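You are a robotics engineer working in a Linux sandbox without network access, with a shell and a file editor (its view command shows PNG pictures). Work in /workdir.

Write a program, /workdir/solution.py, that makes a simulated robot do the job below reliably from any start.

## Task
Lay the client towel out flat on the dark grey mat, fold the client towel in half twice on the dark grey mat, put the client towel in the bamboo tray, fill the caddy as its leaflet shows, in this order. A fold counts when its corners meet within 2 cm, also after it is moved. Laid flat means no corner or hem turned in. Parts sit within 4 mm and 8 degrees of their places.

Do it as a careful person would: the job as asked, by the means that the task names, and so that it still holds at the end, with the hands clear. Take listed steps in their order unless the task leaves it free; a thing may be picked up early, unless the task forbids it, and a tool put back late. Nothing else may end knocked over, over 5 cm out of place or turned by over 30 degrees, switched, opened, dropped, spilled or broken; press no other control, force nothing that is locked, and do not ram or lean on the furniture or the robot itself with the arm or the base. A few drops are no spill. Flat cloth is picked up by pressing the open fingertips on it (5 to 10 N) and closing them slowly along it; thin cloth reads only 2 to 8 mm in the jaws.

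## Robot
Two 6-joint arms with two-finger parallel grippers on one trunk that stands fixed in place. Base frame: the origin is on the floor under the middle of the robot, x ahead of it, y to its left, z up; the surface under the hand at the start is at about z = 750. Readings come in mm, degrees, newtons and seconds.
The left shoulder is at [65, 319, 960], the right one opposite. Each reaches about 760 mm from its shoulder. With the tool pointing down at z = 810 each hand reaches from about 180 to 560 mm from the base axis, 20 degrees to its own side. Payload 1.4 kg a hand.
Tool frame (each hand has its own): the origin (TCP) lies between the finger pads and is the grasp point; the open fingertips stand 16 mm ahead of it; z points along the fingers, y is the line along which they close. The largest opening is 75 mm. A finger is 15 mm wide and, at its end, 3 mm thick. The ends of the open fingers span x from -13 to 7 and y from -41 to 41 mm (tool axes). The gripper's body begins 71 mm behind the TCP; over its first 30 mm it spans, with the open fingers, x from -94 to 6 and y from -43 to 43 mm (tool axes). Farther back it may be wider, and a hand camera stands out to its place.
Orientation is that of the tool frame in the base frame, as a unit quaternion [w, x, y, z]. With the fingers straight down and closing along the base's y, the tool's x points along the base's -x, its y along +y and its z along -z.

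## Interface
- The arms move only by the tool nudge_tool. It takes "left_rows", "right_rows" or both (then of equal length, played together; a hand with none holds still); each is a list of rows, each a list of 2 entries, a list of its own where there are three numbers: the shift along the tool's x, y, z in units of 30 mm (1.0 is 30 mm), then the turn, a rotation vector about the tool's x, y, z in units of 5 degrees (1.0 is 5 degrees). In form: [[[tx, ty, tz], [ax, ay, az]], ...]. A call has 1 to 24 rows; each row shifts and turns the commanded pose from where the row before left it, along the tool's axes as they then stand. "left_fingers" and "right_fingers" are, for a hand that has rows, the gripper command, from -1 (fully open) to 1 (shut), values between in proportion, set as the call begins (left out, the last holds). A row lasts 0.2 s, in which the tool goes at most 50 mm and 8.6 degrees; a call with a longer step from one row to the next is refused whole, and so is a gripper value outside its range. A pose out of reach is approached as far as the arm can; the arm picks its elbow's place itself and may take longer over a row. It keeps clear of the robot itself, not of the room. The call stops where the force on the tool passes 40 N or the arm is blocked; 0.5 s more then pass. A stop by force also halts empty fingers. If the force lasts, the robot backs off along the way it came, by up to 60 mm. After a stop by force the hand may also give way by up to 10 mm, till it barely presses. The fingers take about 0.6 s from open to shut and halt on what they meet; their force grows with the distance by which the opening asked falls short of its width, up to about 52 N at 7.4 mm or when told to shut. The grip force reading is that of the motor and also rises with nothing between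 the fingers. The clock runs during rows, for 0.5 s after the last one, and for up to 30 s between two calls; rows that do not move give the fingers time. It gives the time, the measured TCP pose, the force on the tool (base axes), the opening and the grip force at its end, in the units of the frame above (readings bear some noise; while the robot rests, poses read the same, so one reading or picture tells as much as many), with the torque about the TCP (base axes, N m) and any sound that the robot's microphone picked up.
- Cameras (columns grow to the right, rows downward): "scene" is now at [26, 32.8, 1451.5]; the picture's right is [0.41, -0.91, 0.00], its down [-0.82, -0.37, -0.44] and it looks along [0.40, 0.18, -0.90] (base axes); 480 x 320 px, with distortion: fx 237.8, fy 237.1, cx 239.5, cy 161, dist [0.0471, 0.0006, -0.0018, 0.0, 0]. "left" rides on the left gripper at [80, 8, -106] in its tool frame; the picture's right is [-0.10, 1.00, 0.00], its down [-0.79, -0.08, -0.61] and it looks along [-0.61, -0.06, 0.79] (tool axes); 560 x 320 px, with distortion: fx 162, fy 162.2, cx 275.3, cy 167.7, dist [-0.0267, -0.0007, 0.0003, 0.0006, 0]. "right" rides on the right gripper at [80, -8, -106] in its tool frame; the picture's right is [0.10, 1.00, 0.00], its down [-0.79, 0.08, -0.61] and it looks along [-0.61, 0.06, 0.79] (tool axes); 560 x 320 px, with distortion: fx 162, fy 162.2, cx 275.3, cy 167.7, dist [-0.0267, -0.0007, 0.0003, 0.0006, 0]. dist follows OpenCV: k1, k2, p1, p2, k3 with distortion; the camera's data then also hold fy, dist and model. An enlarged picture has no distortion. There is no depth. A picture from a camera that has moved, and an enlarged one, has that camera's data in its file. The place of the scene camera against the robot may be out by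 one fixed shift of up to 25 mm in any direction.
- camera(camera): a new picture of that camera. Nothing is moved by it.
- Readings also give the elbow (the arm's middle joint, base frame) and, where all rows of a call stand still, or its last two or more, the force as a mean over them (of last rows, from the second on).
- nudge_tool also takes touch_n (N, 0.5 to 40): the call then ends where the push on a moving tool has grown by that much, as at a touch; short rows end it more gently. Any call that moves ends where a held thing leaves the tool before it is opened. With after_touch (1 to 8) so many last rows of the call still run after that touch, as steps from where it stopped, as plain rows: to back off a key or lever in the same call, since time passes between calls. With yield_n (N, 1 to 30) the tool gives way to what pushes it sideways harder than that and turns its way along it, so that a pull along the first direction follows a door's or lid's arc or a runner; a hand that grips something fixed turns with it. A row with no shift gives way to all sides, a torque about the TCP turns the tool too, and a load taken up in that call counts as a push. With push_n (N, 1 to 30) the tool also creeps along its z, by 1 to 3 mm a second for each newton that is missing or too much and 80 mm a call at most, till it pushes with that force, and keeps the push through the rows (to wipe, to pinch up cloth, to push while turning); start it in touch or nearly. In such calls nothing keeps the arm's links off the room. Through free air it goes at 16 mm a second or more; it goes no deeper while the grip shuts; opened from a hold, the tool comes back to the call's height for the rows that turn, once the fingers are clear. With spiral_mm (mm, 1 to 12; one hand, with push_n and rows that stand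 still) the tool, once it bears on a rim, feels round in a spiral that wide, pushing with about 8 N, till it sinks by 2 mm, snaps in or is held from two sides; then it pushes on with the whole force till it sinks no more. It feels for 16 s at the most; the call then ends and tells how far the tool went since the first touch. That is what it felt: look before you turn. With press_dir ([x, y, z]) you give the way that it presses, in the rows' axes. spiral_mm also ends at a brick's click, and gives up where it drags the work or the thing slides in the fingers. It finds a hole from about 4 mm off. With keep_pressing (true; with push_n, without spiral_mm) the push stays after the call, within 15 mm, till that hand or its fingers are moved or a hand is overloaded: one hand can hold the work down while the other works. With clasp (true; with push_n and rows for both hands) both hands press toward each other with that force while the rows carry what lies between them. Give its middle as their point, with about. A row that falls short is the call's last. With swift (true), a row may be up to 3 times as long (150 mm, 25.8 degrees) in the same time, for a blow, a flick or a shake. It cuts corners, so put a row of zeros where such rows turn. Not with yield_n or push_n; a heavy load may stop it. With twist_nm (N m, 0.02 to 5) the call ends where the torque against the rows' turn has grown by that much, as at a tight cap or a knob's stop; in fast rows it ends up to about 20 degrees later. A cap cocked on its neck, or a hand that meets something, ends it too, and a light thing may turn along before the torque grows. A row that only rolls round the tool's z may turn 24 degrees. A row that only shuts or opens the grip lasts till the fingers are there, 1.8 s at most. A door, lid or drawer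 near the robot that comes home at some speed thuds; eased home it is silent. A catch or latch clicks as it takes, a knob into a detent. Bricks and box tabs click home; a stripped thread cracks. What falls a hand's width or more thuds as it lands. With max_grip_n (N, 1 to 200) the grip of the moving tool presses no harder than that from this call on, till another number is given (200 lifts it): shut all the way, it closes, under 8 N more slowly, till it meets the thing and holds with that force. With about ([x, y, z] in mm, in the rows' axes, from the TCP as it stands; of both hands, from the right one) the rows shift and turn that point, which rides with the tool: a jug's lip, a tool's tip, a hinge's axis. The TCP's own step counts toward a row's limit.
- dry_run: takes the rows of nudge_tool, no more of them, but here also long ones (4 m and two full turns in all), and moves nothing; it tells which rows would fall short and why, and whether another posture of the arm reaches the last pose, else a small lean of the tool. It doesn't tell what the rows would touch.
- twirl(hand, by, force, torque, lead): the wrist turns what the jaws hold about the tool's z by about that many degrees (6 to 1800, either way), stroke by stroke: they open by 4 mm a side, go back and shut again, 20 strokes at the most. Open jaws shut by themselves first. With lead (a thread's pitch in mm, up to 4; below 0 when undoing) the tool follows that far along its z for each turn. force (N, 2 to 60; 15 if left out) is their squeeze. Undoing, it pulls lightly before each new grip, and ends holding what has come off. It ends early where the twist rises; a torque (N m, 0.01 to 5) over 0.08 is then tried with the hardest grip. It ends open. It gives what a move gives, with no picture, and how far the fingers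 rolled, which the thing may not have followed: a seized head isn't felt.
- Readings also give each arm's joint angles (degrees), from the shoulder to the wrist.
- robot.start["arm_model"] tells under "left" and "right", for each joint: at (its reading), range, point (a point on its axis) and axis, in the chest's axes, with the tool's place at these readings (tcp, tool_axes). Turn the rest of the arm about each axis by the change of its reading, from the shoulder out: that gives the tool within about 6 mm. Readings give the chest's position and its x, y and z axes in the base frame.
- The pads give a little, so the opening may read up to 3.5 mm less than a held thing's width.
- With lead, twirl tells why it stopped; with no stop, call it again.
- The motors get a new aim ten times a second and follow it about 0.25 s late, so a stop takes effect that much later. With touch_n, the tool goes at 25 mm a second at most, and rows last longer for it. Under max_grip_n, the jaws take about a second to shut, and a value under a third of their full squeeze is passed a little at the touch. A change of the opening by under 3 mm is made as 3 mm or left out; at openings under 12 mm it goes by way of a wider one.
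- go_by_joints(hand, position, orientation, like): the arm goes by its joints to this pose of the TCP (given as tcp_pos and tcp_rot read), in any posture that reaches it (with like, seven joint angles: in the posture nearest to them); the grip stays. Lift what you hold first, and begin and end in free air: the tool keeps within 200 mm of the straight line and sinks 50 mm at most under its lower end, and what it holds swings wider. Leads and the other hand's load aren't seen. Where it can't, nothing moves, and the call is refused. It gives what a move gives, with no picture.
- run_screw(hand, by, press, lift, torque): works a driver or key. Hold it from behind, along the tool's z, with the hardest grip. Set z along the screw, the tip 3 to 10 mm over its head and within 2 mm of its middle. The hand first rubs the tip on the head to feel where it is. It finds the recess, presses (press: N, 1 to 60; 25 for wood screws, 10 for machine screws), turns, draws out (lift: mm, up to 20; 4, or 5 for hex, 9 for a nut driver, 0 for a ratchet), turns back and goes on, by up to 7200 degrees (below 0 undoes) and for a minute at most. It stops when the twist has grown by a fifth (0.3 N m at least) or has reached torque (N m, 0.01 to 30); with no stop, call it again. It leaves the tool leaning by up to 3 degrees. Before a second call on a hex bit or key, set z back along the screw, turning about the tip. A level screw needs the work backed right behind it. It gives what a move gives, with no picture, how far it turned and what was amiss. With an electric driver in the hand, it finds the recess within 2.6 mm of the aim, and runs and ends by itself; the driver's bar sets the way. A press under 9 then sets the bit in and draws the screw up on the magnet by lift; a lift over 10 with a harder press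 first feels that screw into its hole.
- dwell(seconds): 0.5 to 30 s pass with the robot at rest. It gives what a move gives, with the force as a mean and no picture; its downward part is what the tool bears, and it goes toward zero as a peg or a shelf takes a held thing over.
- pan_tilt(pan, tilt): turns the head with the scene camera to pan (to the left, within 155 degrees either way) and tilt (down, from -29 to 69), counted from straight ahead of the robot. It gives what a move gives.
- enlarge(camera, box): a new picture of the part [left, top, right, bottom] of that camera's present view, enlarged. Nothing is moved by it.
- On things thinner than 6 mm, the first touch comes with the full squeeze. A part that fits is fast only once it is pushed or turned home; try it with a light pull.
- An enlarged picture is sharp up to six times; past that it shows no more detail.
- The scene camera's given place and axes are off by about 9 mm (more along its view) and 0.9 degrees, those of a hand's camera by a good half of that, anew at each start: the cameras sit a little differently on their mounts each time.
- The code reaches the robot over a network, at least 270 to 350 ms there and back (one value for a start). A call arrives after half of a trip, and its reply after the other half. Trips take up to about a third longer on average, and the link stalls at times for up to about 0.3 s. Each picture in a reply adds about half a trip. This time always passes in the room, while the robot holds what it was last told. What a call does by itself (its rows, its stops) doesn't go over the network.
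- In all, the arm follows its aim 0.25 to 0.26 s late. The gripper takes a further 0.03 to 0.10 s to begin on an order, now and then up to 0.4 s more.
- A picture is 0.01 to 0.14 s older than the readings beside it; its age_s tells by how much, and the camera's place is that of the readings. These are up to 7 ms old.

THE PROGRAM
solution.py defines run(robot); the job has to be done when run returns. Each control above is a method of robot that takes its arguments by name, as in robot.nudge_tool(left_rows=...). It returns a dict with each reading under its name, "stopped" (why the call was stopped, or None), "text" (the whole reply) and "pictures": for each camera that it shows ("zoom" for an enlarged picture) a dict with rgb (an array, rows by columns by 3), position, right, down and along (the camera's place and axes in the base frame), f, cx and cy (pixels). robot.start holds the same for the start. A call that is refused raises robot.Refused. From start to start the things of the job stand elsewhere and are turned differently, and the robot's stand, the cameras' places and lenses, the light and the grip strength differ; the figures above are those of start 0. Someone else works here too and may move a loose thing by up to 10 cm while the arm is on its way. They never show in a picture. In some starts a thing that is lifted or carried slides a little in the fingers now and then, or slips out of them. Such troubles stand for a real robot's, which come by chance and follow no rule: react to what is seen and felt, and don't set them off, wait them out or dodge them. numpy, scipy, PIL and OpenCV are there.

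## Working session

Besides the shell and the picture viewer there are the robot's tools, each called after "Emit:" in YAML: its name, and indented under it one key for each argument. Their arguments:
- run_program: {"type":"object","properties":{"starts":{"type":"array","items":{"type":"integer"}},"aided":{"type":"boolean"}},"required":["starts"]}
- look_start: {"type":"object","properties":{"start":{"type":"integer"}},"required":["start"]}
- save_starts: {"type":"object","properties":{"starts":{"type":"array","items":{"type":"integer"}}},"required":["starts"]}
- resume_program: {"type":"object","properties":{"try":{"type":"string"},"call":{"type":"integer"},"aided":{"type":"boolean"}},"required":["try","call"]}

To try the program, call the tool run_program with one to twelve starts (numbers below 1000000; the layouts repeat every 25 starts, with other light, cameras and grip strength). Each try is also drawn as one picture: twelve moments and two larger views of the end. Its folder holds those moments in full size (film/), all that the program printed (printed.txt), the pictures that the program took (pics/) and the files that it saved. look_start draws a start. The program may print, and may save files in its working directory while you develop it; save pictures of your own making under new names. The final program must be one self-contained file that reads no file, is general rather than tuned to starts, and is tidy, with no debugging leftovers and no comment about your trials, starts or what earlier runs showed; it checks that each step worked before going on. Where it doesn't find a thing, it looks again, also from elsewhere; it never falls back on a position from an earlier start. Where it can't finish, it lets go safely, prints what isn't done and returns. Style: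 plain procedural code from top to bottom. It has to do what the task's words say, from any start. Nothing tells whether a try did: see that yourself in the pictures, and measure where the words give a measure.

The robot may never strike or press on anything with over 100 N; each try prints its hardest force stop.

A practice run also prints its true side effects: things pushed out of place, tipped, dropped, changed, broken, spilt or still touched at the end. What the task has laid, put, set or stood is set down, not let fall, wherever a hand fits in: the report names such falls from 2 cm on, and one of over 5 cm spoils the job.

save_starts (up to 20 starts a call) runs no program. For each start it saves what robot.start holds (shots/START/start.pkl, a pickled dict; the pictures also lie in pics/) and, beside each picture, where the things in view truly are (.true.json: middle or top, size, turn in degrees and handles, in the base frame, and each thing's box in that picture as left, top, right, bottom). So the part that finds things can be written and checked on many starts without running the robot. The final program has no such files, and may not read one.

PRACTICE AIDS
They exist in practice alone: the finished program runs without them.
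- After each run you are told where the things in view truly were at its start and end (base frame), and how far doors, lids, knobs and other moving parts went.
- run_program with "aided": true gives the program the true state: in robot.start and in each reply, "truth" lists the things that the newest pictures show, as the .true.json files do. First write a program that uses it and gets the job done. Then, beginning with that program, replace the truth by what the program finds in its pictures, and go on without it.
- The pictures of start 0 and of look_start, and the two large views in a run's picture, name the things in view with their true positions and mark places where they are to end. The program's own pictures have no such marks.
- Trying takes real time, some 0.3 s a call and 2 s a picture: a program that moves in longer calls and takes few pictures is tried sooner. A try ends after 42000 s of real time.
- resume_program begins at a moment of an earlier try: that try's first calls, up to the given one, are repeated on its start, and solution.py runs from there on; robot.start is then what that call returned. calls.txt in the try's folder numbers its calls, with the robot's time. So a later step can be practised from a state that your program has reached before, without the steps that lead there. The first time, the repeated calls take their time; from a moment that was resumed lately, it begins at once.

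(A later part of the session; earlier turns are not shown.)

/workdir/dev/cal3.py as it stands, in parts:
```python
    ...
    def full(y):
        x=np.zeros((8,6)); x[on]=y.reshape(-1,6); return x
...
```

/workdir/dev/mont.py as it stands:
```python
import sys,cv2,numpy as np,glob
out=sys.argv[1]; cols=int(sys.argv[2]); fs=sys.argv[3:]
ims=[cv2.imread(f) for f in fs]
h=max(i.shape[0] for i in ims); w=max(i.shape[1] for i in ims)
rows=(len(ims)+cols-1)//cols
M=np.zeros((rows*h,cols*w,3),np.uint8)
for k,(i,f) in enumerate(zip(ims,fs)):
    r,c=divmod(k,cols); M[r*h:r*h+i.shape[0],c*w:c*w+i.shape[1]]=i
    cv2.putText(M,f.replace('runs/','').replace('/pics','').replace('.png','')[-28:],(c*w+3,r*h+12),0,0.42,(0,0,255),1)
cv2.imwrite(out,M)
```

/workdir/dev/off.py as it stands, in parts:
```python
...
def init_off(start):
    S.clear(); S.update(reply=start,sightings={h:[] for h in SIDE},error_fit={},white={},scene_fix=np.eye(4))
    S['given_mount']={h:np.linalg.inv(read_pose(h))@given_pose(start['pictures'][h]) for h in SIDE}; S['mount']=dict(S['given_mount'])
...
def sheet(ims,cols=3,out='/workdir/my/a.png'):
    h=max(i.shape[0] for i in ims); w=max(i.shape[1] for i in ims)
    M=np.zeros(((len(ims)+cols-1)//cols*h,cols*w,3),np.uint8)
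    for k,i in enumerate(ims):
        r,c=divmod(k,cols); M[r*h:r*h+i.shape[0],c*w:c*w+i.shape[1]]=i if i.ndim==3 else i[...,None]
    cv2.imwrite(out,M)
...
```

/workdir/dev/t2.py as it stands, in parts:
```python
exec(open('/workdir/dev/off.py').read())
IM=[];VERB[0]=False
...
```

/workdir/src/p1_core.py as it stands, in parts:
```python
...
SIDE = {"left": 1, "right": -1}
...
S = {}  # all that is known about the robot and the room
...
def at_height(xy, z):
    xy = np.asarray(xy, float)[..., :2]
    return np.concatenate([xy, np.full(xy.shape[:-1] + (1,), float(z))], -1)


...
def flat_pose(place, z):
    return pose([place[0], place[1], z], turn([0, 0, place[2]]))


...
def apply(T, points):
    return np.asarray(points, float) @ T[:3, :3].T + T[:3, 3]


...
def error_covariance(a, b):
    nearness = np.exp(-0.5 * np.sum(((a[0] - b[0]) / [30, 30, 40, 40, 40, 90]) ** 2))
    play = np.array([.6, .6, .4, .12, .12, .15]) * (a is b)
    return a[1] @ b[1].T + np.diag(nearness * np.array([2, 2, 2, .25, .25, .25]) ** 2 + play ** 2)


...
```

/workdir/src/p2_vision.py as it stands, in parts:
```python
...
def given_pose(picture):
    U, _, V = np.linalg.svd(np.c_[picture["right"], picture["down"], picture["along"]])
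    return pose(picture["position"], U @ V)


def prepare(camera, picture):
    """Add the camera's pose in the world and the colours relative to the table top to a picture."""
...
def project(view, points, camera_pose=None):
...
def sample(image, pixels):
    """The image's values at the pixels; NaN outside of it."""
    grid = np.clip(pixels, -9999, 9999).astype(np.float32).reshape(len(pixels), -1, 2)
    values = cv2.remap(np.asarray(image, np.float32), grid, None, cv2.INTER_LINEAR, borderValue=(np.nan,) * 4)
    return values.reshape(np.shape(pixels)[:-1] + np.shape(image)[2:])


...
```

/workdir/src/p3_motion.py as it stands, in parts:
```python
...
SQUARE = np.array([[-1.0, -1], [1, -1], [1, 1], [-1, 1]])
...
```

View /workdir/my/a.png

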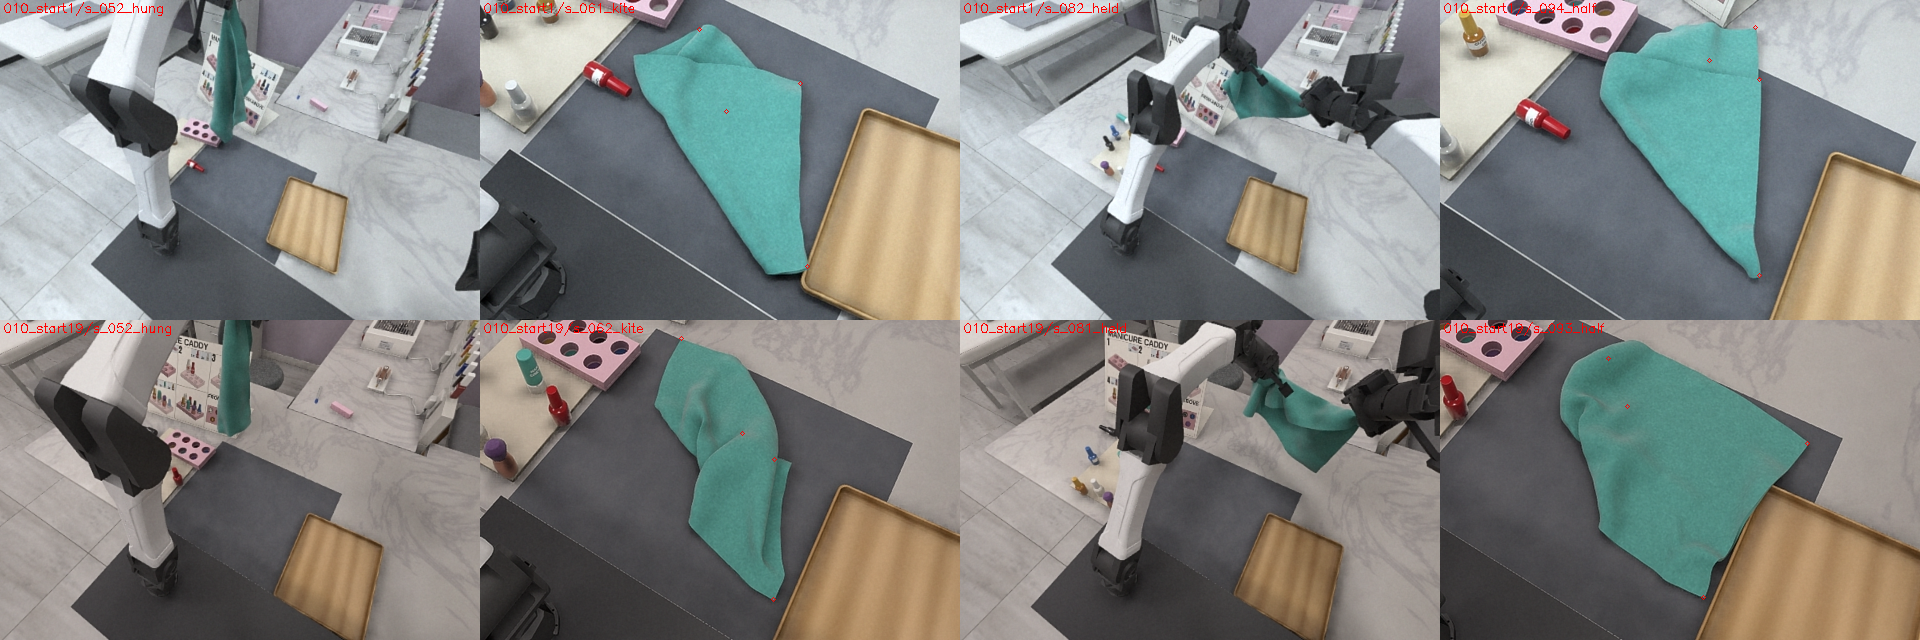

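```bash
cd /workdir && python3 dev/mont.py my/a.png 3 runs/010_start9/pics/0{13,21,29}_zoom.png runs/010_start9/pics/012_left.png runs/010_start1/pics/013_zoom.png runs/010_start19/pics/013_zoom.png
```

```text
[ WARN:0@0.010] global loadsave.cpp:275 findDecoder imread_('runs/010_start9/pics/013_zoom.png'): can't open/read file: check file path/integrity
[ WARN:0@0.016] global loadsave.cpp:275 findDecoder imread_('runs/010_start9/pics/029_zoom.png'): can't open/read file: check file path/integrity
[ WARN:0@0.016] global loadsave.cpp:275 findDecoder imread_('runs/010_start9/pics/012_left.png'): can't open/read file: check file path/integrity
[ WARN:0@0.017] global loadsave.cpp:275 findDecoder imread_('runs/010_start1/pics/013_zoom.png'): can't open/read file: check file path/integrity
[ WARN:0@0.017] global loadsave.cpp:275 findDecoder imread_('runs/010_start19/pics/013_zoom.png'): can't open/read file: check file path/integrity
Traceback (most recent call last):
  File "/workdir/dev/mont.py", line 4, in <module>
    h=max(i.shape[0] for i in ims); w=max(i.shape[1] for i in ims)
  File "/workdir/dev/mont.py", line 4, in <genexpr>
    h=max(i.shape[0] for i in ims); w=max(i.shape[1] for i in ims)
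          ^^^^^^^
AttributeError: 'NoneType' object has no attribute 'shape'
```

View /workdir/my/a.png

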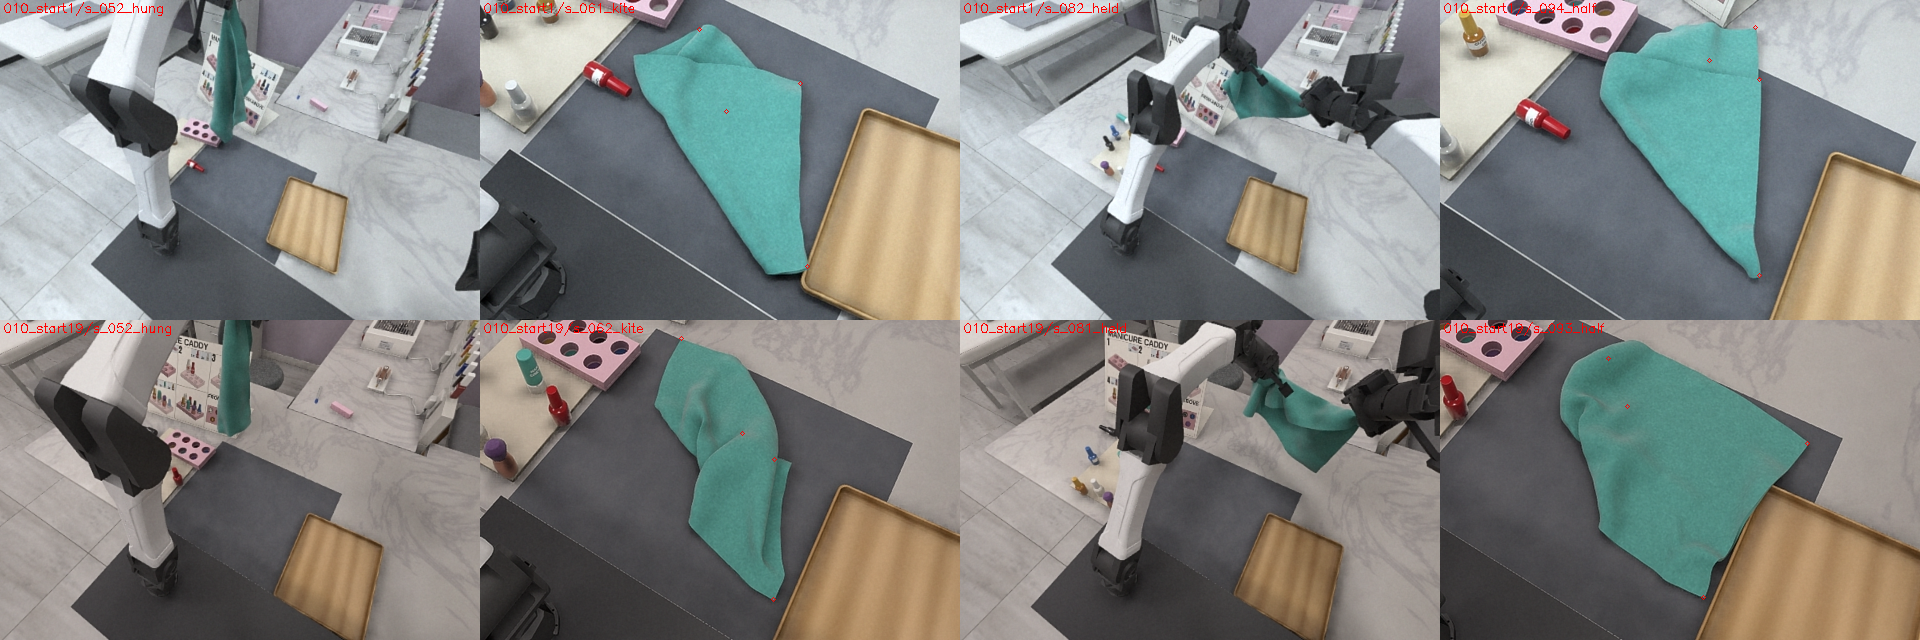

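```bash
cd /workdir && sed -i '1a import os\nif os.path.exists(sys.argv[1]): os.remove(sys.argv[1])' dev/mont.py && cat >> dev/off.py <<'E'
if os.path.exists('/workdir/my/a.png'): os.remove('/workdir/my/a.png')
DEV=dict(truth={},calls=0)
np.set_printoptions(legacy='1.25')
def record(*a): pass
def keep(*a): pass
def save(*a): pass
def tw(*a): pass
def rdir(r):
    a,b=r.split('_'); return '/workdir/runs/%03d_start%s'%(int(a),b)
def load(r,i,state=True):
    d=pickle.load(open(rdir(r)+'/v/%d.pkl'%int(i),'rb'))
    if state:
        S.clear(); S.update(d['S'],error_fit={})
        for h in SIDE:
            if S['sightings'][h]:
                seen=S['sightings'][h]
                K=np.block([[wa@error_covariance(a,b)@wb.T for b,wb,_ in seen] for a,wa,_ in seen])
                S['error_fit'][h]=np.linalg.inv(K+np.eye(len(K))),np.concatenate([v for _,_,v in seen])
    S['reply']=d['S']['reply']; DEV['truth']=d['truth']
    return prepare(d['view']['camera'],d['view'])
def ids(r): return sorted(int(os.path.basename(f)[:-4]) for f in glob.glob(rdir(r)+'/v/*.pkl'))
def bgr(v): return np.ascontiguousarray(v['rgb'][...,::-1])
def true_frame(): return flat_pose(S['mat'], 0) @ np.linalg.inv(flat_pose(DEV['truth']['dark grey mat']['top'][:2] + [0], 0))
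def true_corners(): return apply(true_frame(), DEV['truth']['client towel']['own_corners'])
E
cat > dev/sv.py <<'E'
exec(open('/workdir/dev/off.py').read())
IM=[]
for a in sys.argv[2:]:
    if '_' in a: r=a; continue
    m=bgr(pickle.load(open(rdir(r)+'/v/%s.pkl'%a,'rb'))['view']); cv2.putText(m,r+' '+a,(3,12),0,.45,(0,0,255)); IM.append(m)
sheet(IM,int(sys.argv[1]))
E
python3 dev/sv.py 3 10_9 13 21 29 10_1 13 10_19 13; ls runs/010_start9/pics | head -30 | tr '\n' ' '; sed -n 40,44p runs/010_start9/calls.txt
```

```text
000_left.json 000_left.png 000_right.json 000_right.png 000_scene.json 000_scene.png 008_scene.json 008_scene.png 009_zoom.json 009_zoom.png 010_zoom.json 010_zoom.png 011_zoom.json 011_zoom.png 015_left.json 015_left.png 016_zoom.json 016_zoom.png 020_left.json 020_left.png 021_zoom.json 021_zoom.png 025_left.json 025_left.png 026_zoom.json 026_zoom.png 030_left.json 030_left.png 031_zoom.json 031_zoom.png 40 63.8 s camera
41 68.6 s nudge_tool
42 69.9 s dwell
43 70.2 s camera
44 70.8 s enlarge
```

View /workdir/my/a.png

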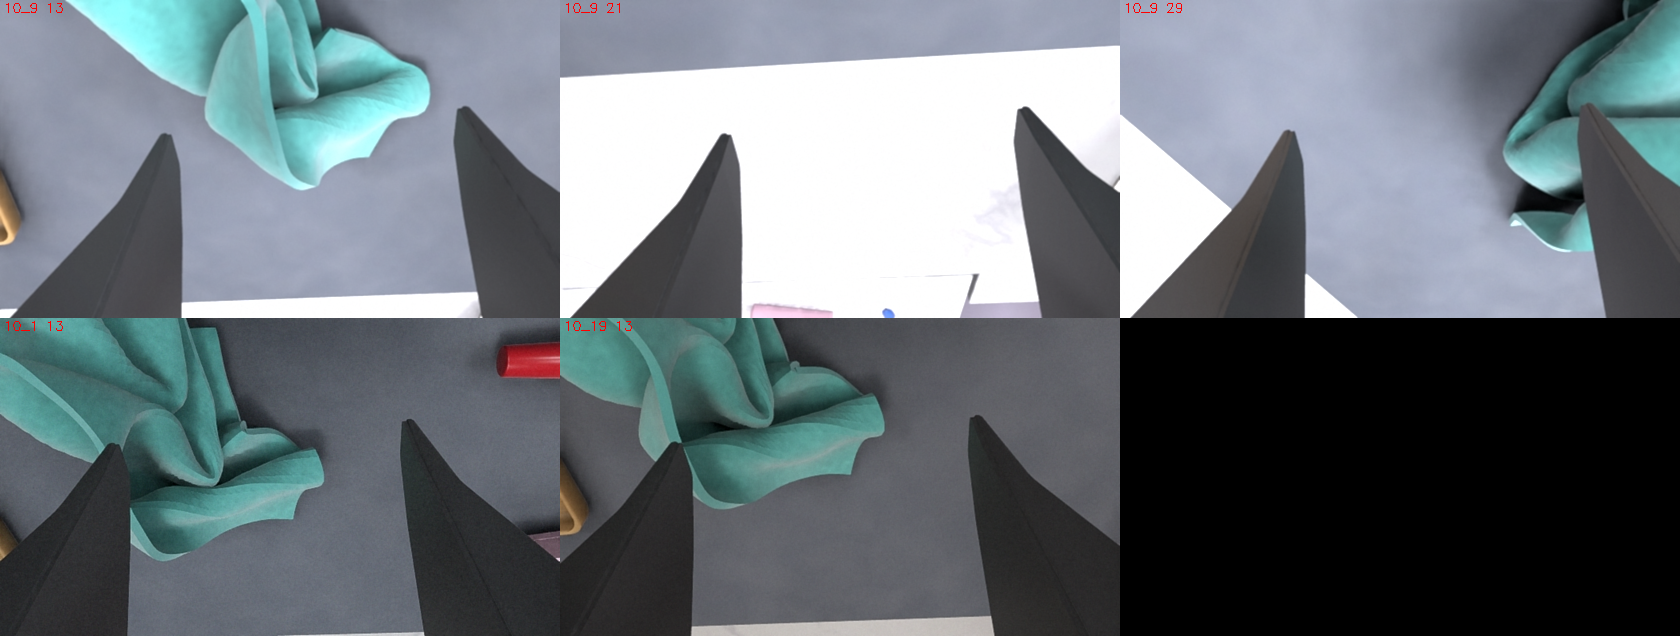

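```bash
cd /workdir && cat > dev/t3.py <<'E'
exec(open('/workdir/dev/off.py').read())
import json
def stats(v,my):
    im=v['rgb'].astype(np.float32)
    x,y=np.meshgrid(np.arange(220,540,6),np.arange(my-190,my+190,6)); c=sample(im,project(v,at_height(np.c_[x.ravel(),y.ravel()],750))); c=c[c.min(1)>.7*c.max(1)]
    x,y=np.meshgrid(np.arange(600,750,6),np.arange(-300,350,6)); t=sample(im,project(v,at_height(np.c_[x.ravel(),y.ravel()],750))); t=t[t.min(1)>.7*t.max(1)]
    t=t[t.sum(1)>.75*np.percentile(t.sum(1),90)] if len(t) else t
    return (np.percentile(c,65,axis=0).astype(int).tolist() if len(c) else None, np.median(t,0).astype(int).tolist() if len(t) else None)
for r in ('10_9','10_1'):
    for i in ids(r):
        v=load(r,i)
        if v.get('dist') is not None and i<50: print(r,i,v['camera'],stats(v,S['mat'][1]))
for st in range(25):
    s=pickle.load(open(f'shots/{st}/start.pkl','rb')); init_off(s)
    print(st,[ (np.percentile(s['pictures'][c]['rgb'].max(2),[50,90]).astype(int).tolist()) for c in ('scene','left','right')],stats(dict(s['pictures']['scene'],pose=given_pose(s['pictures']['scene'])),250))
E
python3 dev/t3.py; python3 dev/sv.py 3 10_9 16 17 10_1 16
```

```text
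Traceback (most recent call last):
  File "/workdir/dev/t3.py", line 12, in <module>
    if v.get('dist') is not None and i<50: print(r,i,v['camera'],stats(v,S['mat'][1]))
                                                                         ~^^^^^^^
KeyError: 'mat'
```

View /workdir/my/a.png

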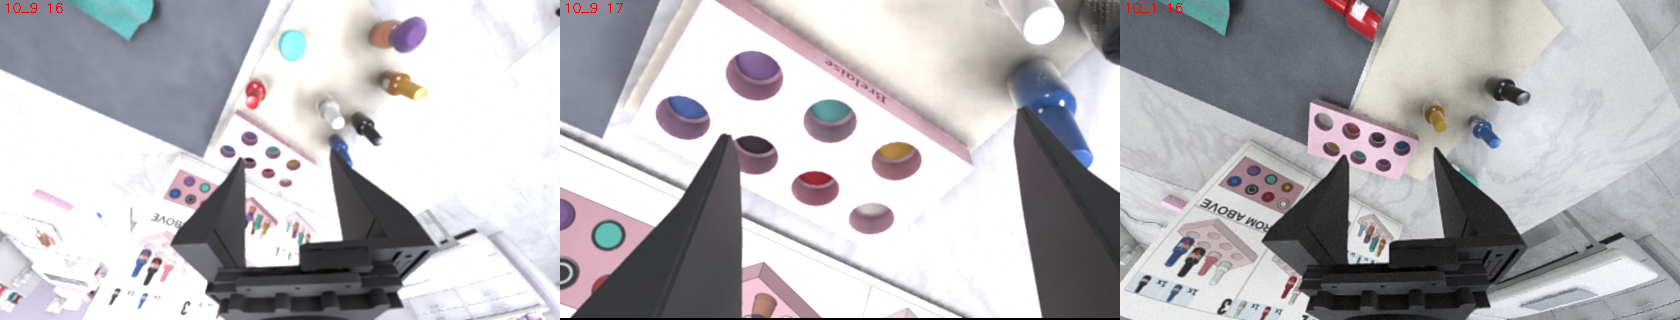

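```bash
cd /workdir && sed -i "s/and i<50:/and 9<i<50:/" dev/t3.py && python3 dev/t3.py
```

```text
10_9 12 left ([133, 139, 155], [254, 254, 254])
10_9 16 left ([139, 145, 162], [254, 254, 254])
10_9 20 left ([128, 134, 151], [242, 241, 250])
10_9 24 left ([146, 152, 170], [254, 254, 254])
10_9 28 left ([141, 148, 165], [254, 254, 254])
10_9 33 right ([99, 102, 111], [198, 195, 198])
10_9 37 right ([96, 100, 109], [200, 197, 200])
10_9 40 right ([101, 104, 114], [197, 194, 198])
10_9 43 scene ([106, 108, 115], [200, 194, 192])
10_9 47 left ([144, 150, 167], [254, 254, 254])
10_1 12 left ([92, 97, 106], [189, 190, 194])
10_1 16 left ([101, 106, 116], [197, 199, 201])
10_1 19 left ([98, 104, 114], [186, 187, 189])
10_1 22 left ([100, 106, 116], [195, 196, 200])
10_1 25 left ([94, 100, 109], [184, 186, 188])
10_1 29 right ([96, 101, 107], [189, 189, 187])
10_1 33 right ([90, 95, 101], [181, 181, 179])
10_1 37 right ([97, 103, 109], [185, 185, 184])
10_1 40 scene ([103, 111, 121], [191, 196, 198])
10_1 44 left ([102, 107, 118], [208, 209, 211])
0 [[152, 220], [114, 191], [138, 200]] ([96, 98, 106], [192, 189, 190])
1 [[167, 214], [138, 209], [133, 192]] ([94, 101, 110], [221, 229, 237])
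2 [[133, 203], [141, 201], [124, 197]] ([92, 92, 93], [183, 176, 168])
3 [[161, 206], [153, 237], [173, 216]] ([98, 99, 107], [185, 178, 180])
4 [[145, 226], [143, 213], [115, 182]] ([102, 97, 96], [195, 180, 167])
5 [[157, 213], [143, 214], [135, 200]] ([101, 101, 104], [186, 180, 175])
6 [[166, 221], [143, 214], [141, 201]] ([97, 97, 99], [179, 172, 166])
7 [[133, 193], [116, 177], [121, 176]] ([88, 90, 93], [235, 235, 234])
8 [[130, 197], [138, 198], [157, 228]] ([88, 92, 95], [171, 172, 167])
9 [[145, 214], [218, 255], [141, 208]] ([105, 106, 113], [189, 185, 185])
10 [[147, 207], [145, 222], [143, 212]] ([95, 96, 100], [188, 183, 181])
11 [[144, 204], [145, 224], [156, 221]] ([98, 99, 102], [175, 171, 168])
12 [[172, 226], [168, 254], [138, 217]] ([102, 108, 113], [187, 190, 188])
13 [[148, 207], [140, 209], [155, 222]] ([96, 98, 101], [183, 179, 174])
14 [[154, 210], [137, 213], [136, 208]] ([97, 104, 114], [175, 181, 186])
15 [[160, 219], [145, 221], [141, 201]] ([99, 97, 93], [186, 176, 161])
16 [[156, 201], [135, 195], [133, 188]] ([84, 89, 94], [168, 170, 168])
17 [[158, 216], [144, 209], [136, 202]] ([87, 101, 116], [165, 184, 195])
18 [[176, 230], [146, 218], [137, 205]] ([113, 119, 126], [207, 208, 206])
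19 [[135, 177], [123, 187], [168, 252]] ([83, 82, 85], [158, 151, 149])
20 [[194, 253], [160, 241], [140, 199]] ([121, 119, 125], [217, 208, 206])
21 [[173, 226], [149, 223], [158, 231]] ([111, 109, 114], [198, 190, 188])
22 [[159, 203], [131, 205], [111, 163]] ([83, 93, 103], [165, 177, 183])
23 [[143, 210], [143, 212], [144, 205]] ([97, 99, 103], [185, 182, 178])
24 [[140, 200], [137, 203], [128, 192]] ([85, 90, 96], [167, 169, 166])
```

```bash
cd /workdir && cat > dev/lay.py <<'E'
import json,glob,numpy as np
def layout(s):
    T={}
    for f in sorted(glob.glob(f'/workdir/shots/{s}/**/*.true.json',recursive=True)):
        d=json.load(open(f)); d=d if isinstance(d,list) else d.get('things',d)
        for t in d:
            if t['name']=='bamboo tray' and 'centre' not in t: continue
            T[t['name']]=t
    return T
E
cat > dev/t4.py <<'E'
exec(open('/workdir/dev/off.py').read()); exec(open('/workdir/dev/lay.py').read())
IM=[]
def rect(c,size,yaw): return apply(flat_pose([c[0],c[1],yaw],0),at_height(SQUARE*np.array(size[:2])/2,0))[:,:2]
def px(P): P=np.array(P)[...,:2]; return (np.stack([800-P[...,1],680-P[...,0]],-1)*.33).astype(np.int32)
for s in range(25):
    T=layout(s); m=np.full((185,340,3),255,np.uint8); mat=T['dark grey mat']
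    cv2.fillPoly(m,[px(rect(mat['top'],mat['size'],mat['yaw']))],(170,170,170)); O=[]
    for n,t in T.items():
        if 'size' in t and 'centre' in t and 'goal' not in n:
            r=rect(t['centre'],t['size'],t['yaw']); cv2.polylines(m,[px(r)],True,(0,0,255) if max(t['size'])<100 else (0,0,0))
            if max(t['size'])>100: O.append(r.astype(np.float32))
    M=rect(mat['top'],mat['size'],mat['yaw']).astype(np.float32); out=[]
    for base,col in ((0,(0,160,0)),(90,(255,0,0))):
        best=(-1e9,)
        for yaw in range(-30,31,3):
            for x in range(340,460,6):
                for y in range(int(mat['top'][1])-90,int(mat['top'][1])+110,5):
                    r=rect((x,y),(306,406),base+yaw).astype(np.float32)
                    if r[:,0].min()<195: continue
                    hit=sum(cv2.intersectConvexConvex(r,o)[0] for o in O); on=cv2.intersectConvexConvex(r,M)[0]
                    sc=on-30*hit-abs(yaw)-y*.1
                    if sc>best[0]: best=(sc,r,(x,y,yaw,round(on/306/406,2),int(hit)))
        cv2.polylines(m,[px(best[1])],True,col); out.append(best[2])
    print(s,mat['top'][1],out); cv2.putText(m,str(s),(3,12),0,.45,(0,0,255)); IM.append(m)
sheet(IM,5)
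E
python3 dev/t4.py
```

```text
0 250.0 [(352, 255, 0, 1.0, 0), (400, 205, 0, 0.93, 0)]
1 250.0 [(352, 290, 0, 0.98, 3551), (400, 260, 0, 0.93, 0)]
2 250.0 [(352, 295, 0, 0.97, 394), (400, 265, 0, 0.93, 0)]
3 300.0 [(352, 320, 0, 1.0, 0), (400, 270, 0, 0.93, 0)]
4 250.0 [(352, 220, 0, 1.0, 0), (400, 170, 0, 0.93, 0)]
5 250.0 [(406, 295, -3, 0.97, 1351), (400, 270, 0, 0.93, 0)]
6 250.0 [(454, 280, -6, 0.89, 1983), (400, 250, 0, 0.93, 0)]
7 250.0 [(352, 235, 0, 1.0, 0), (400, 185, 0, 0.93, 0)]
8 250.0 [(418, 300, 0, 0.96, 4872), (400, 305, 0, 0.93, 0)]
9 150.0 [(436, 195, -6, 0.92, 1382), (400, 170, 0, 0.93, 0)]
10 250.0 [(388, 255, -12, 1.0, 1193), (400, 230, 0, 0.93, 0)]
11 300.0 [(352, 290, 0, 1.0, 0), (400, 240, 0, 0.93, 0)]
12 250.0 [(352, 220, 0, 1.0, 0), (400, 170, 0, 0.93, 0)]
13 250.0 [(352, 265, 0, 1.0, 937), (400, 235, 0, 0.93, 0)]
14 300.0 [(352, 325, 0, 1.0, 0), (400, 275, 0, 0.93, 0)]
15 250.0 [(394, 285, -9, 0.98, 5), (400, 250, 0, 0.93, 0)]
16 250.0 [(352, 285, 0, 0.99, 9607), (406, 265, -3, 0.92, 392)]
17 250.0 [(352, 260, 0, 1.0, 1545), (400, 240, 0, 0.93, 0)]
18 250.0 [(406, 275, -6, 1.0, 1), (400, 245, 0, 0.93, 0)]
19 250.0 [(388, 280, -6, 0.99, 1004), (400, 240, 0, 0.93, 0)]
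20 250.0 [(352, 220, 0, 1.0, 0), (400, 170, 0, 0.93, 0)]
21 250.0 [(406, 275, -6, 1.0, 7), (400, 240, 0, 0.93, 0)]
22 250.0 [(352, 255, 0, 1.0, 0), (400, 205, 0, 0.93, 0)]
23 250.0 [(352, 265, 0, 1.0, 0), (400, 215, 0, 0.93, 0)]
24 250.0 [(406, 270, -12, 0.98, 3627), (400, 255, 0, 0.93, 0)]
```

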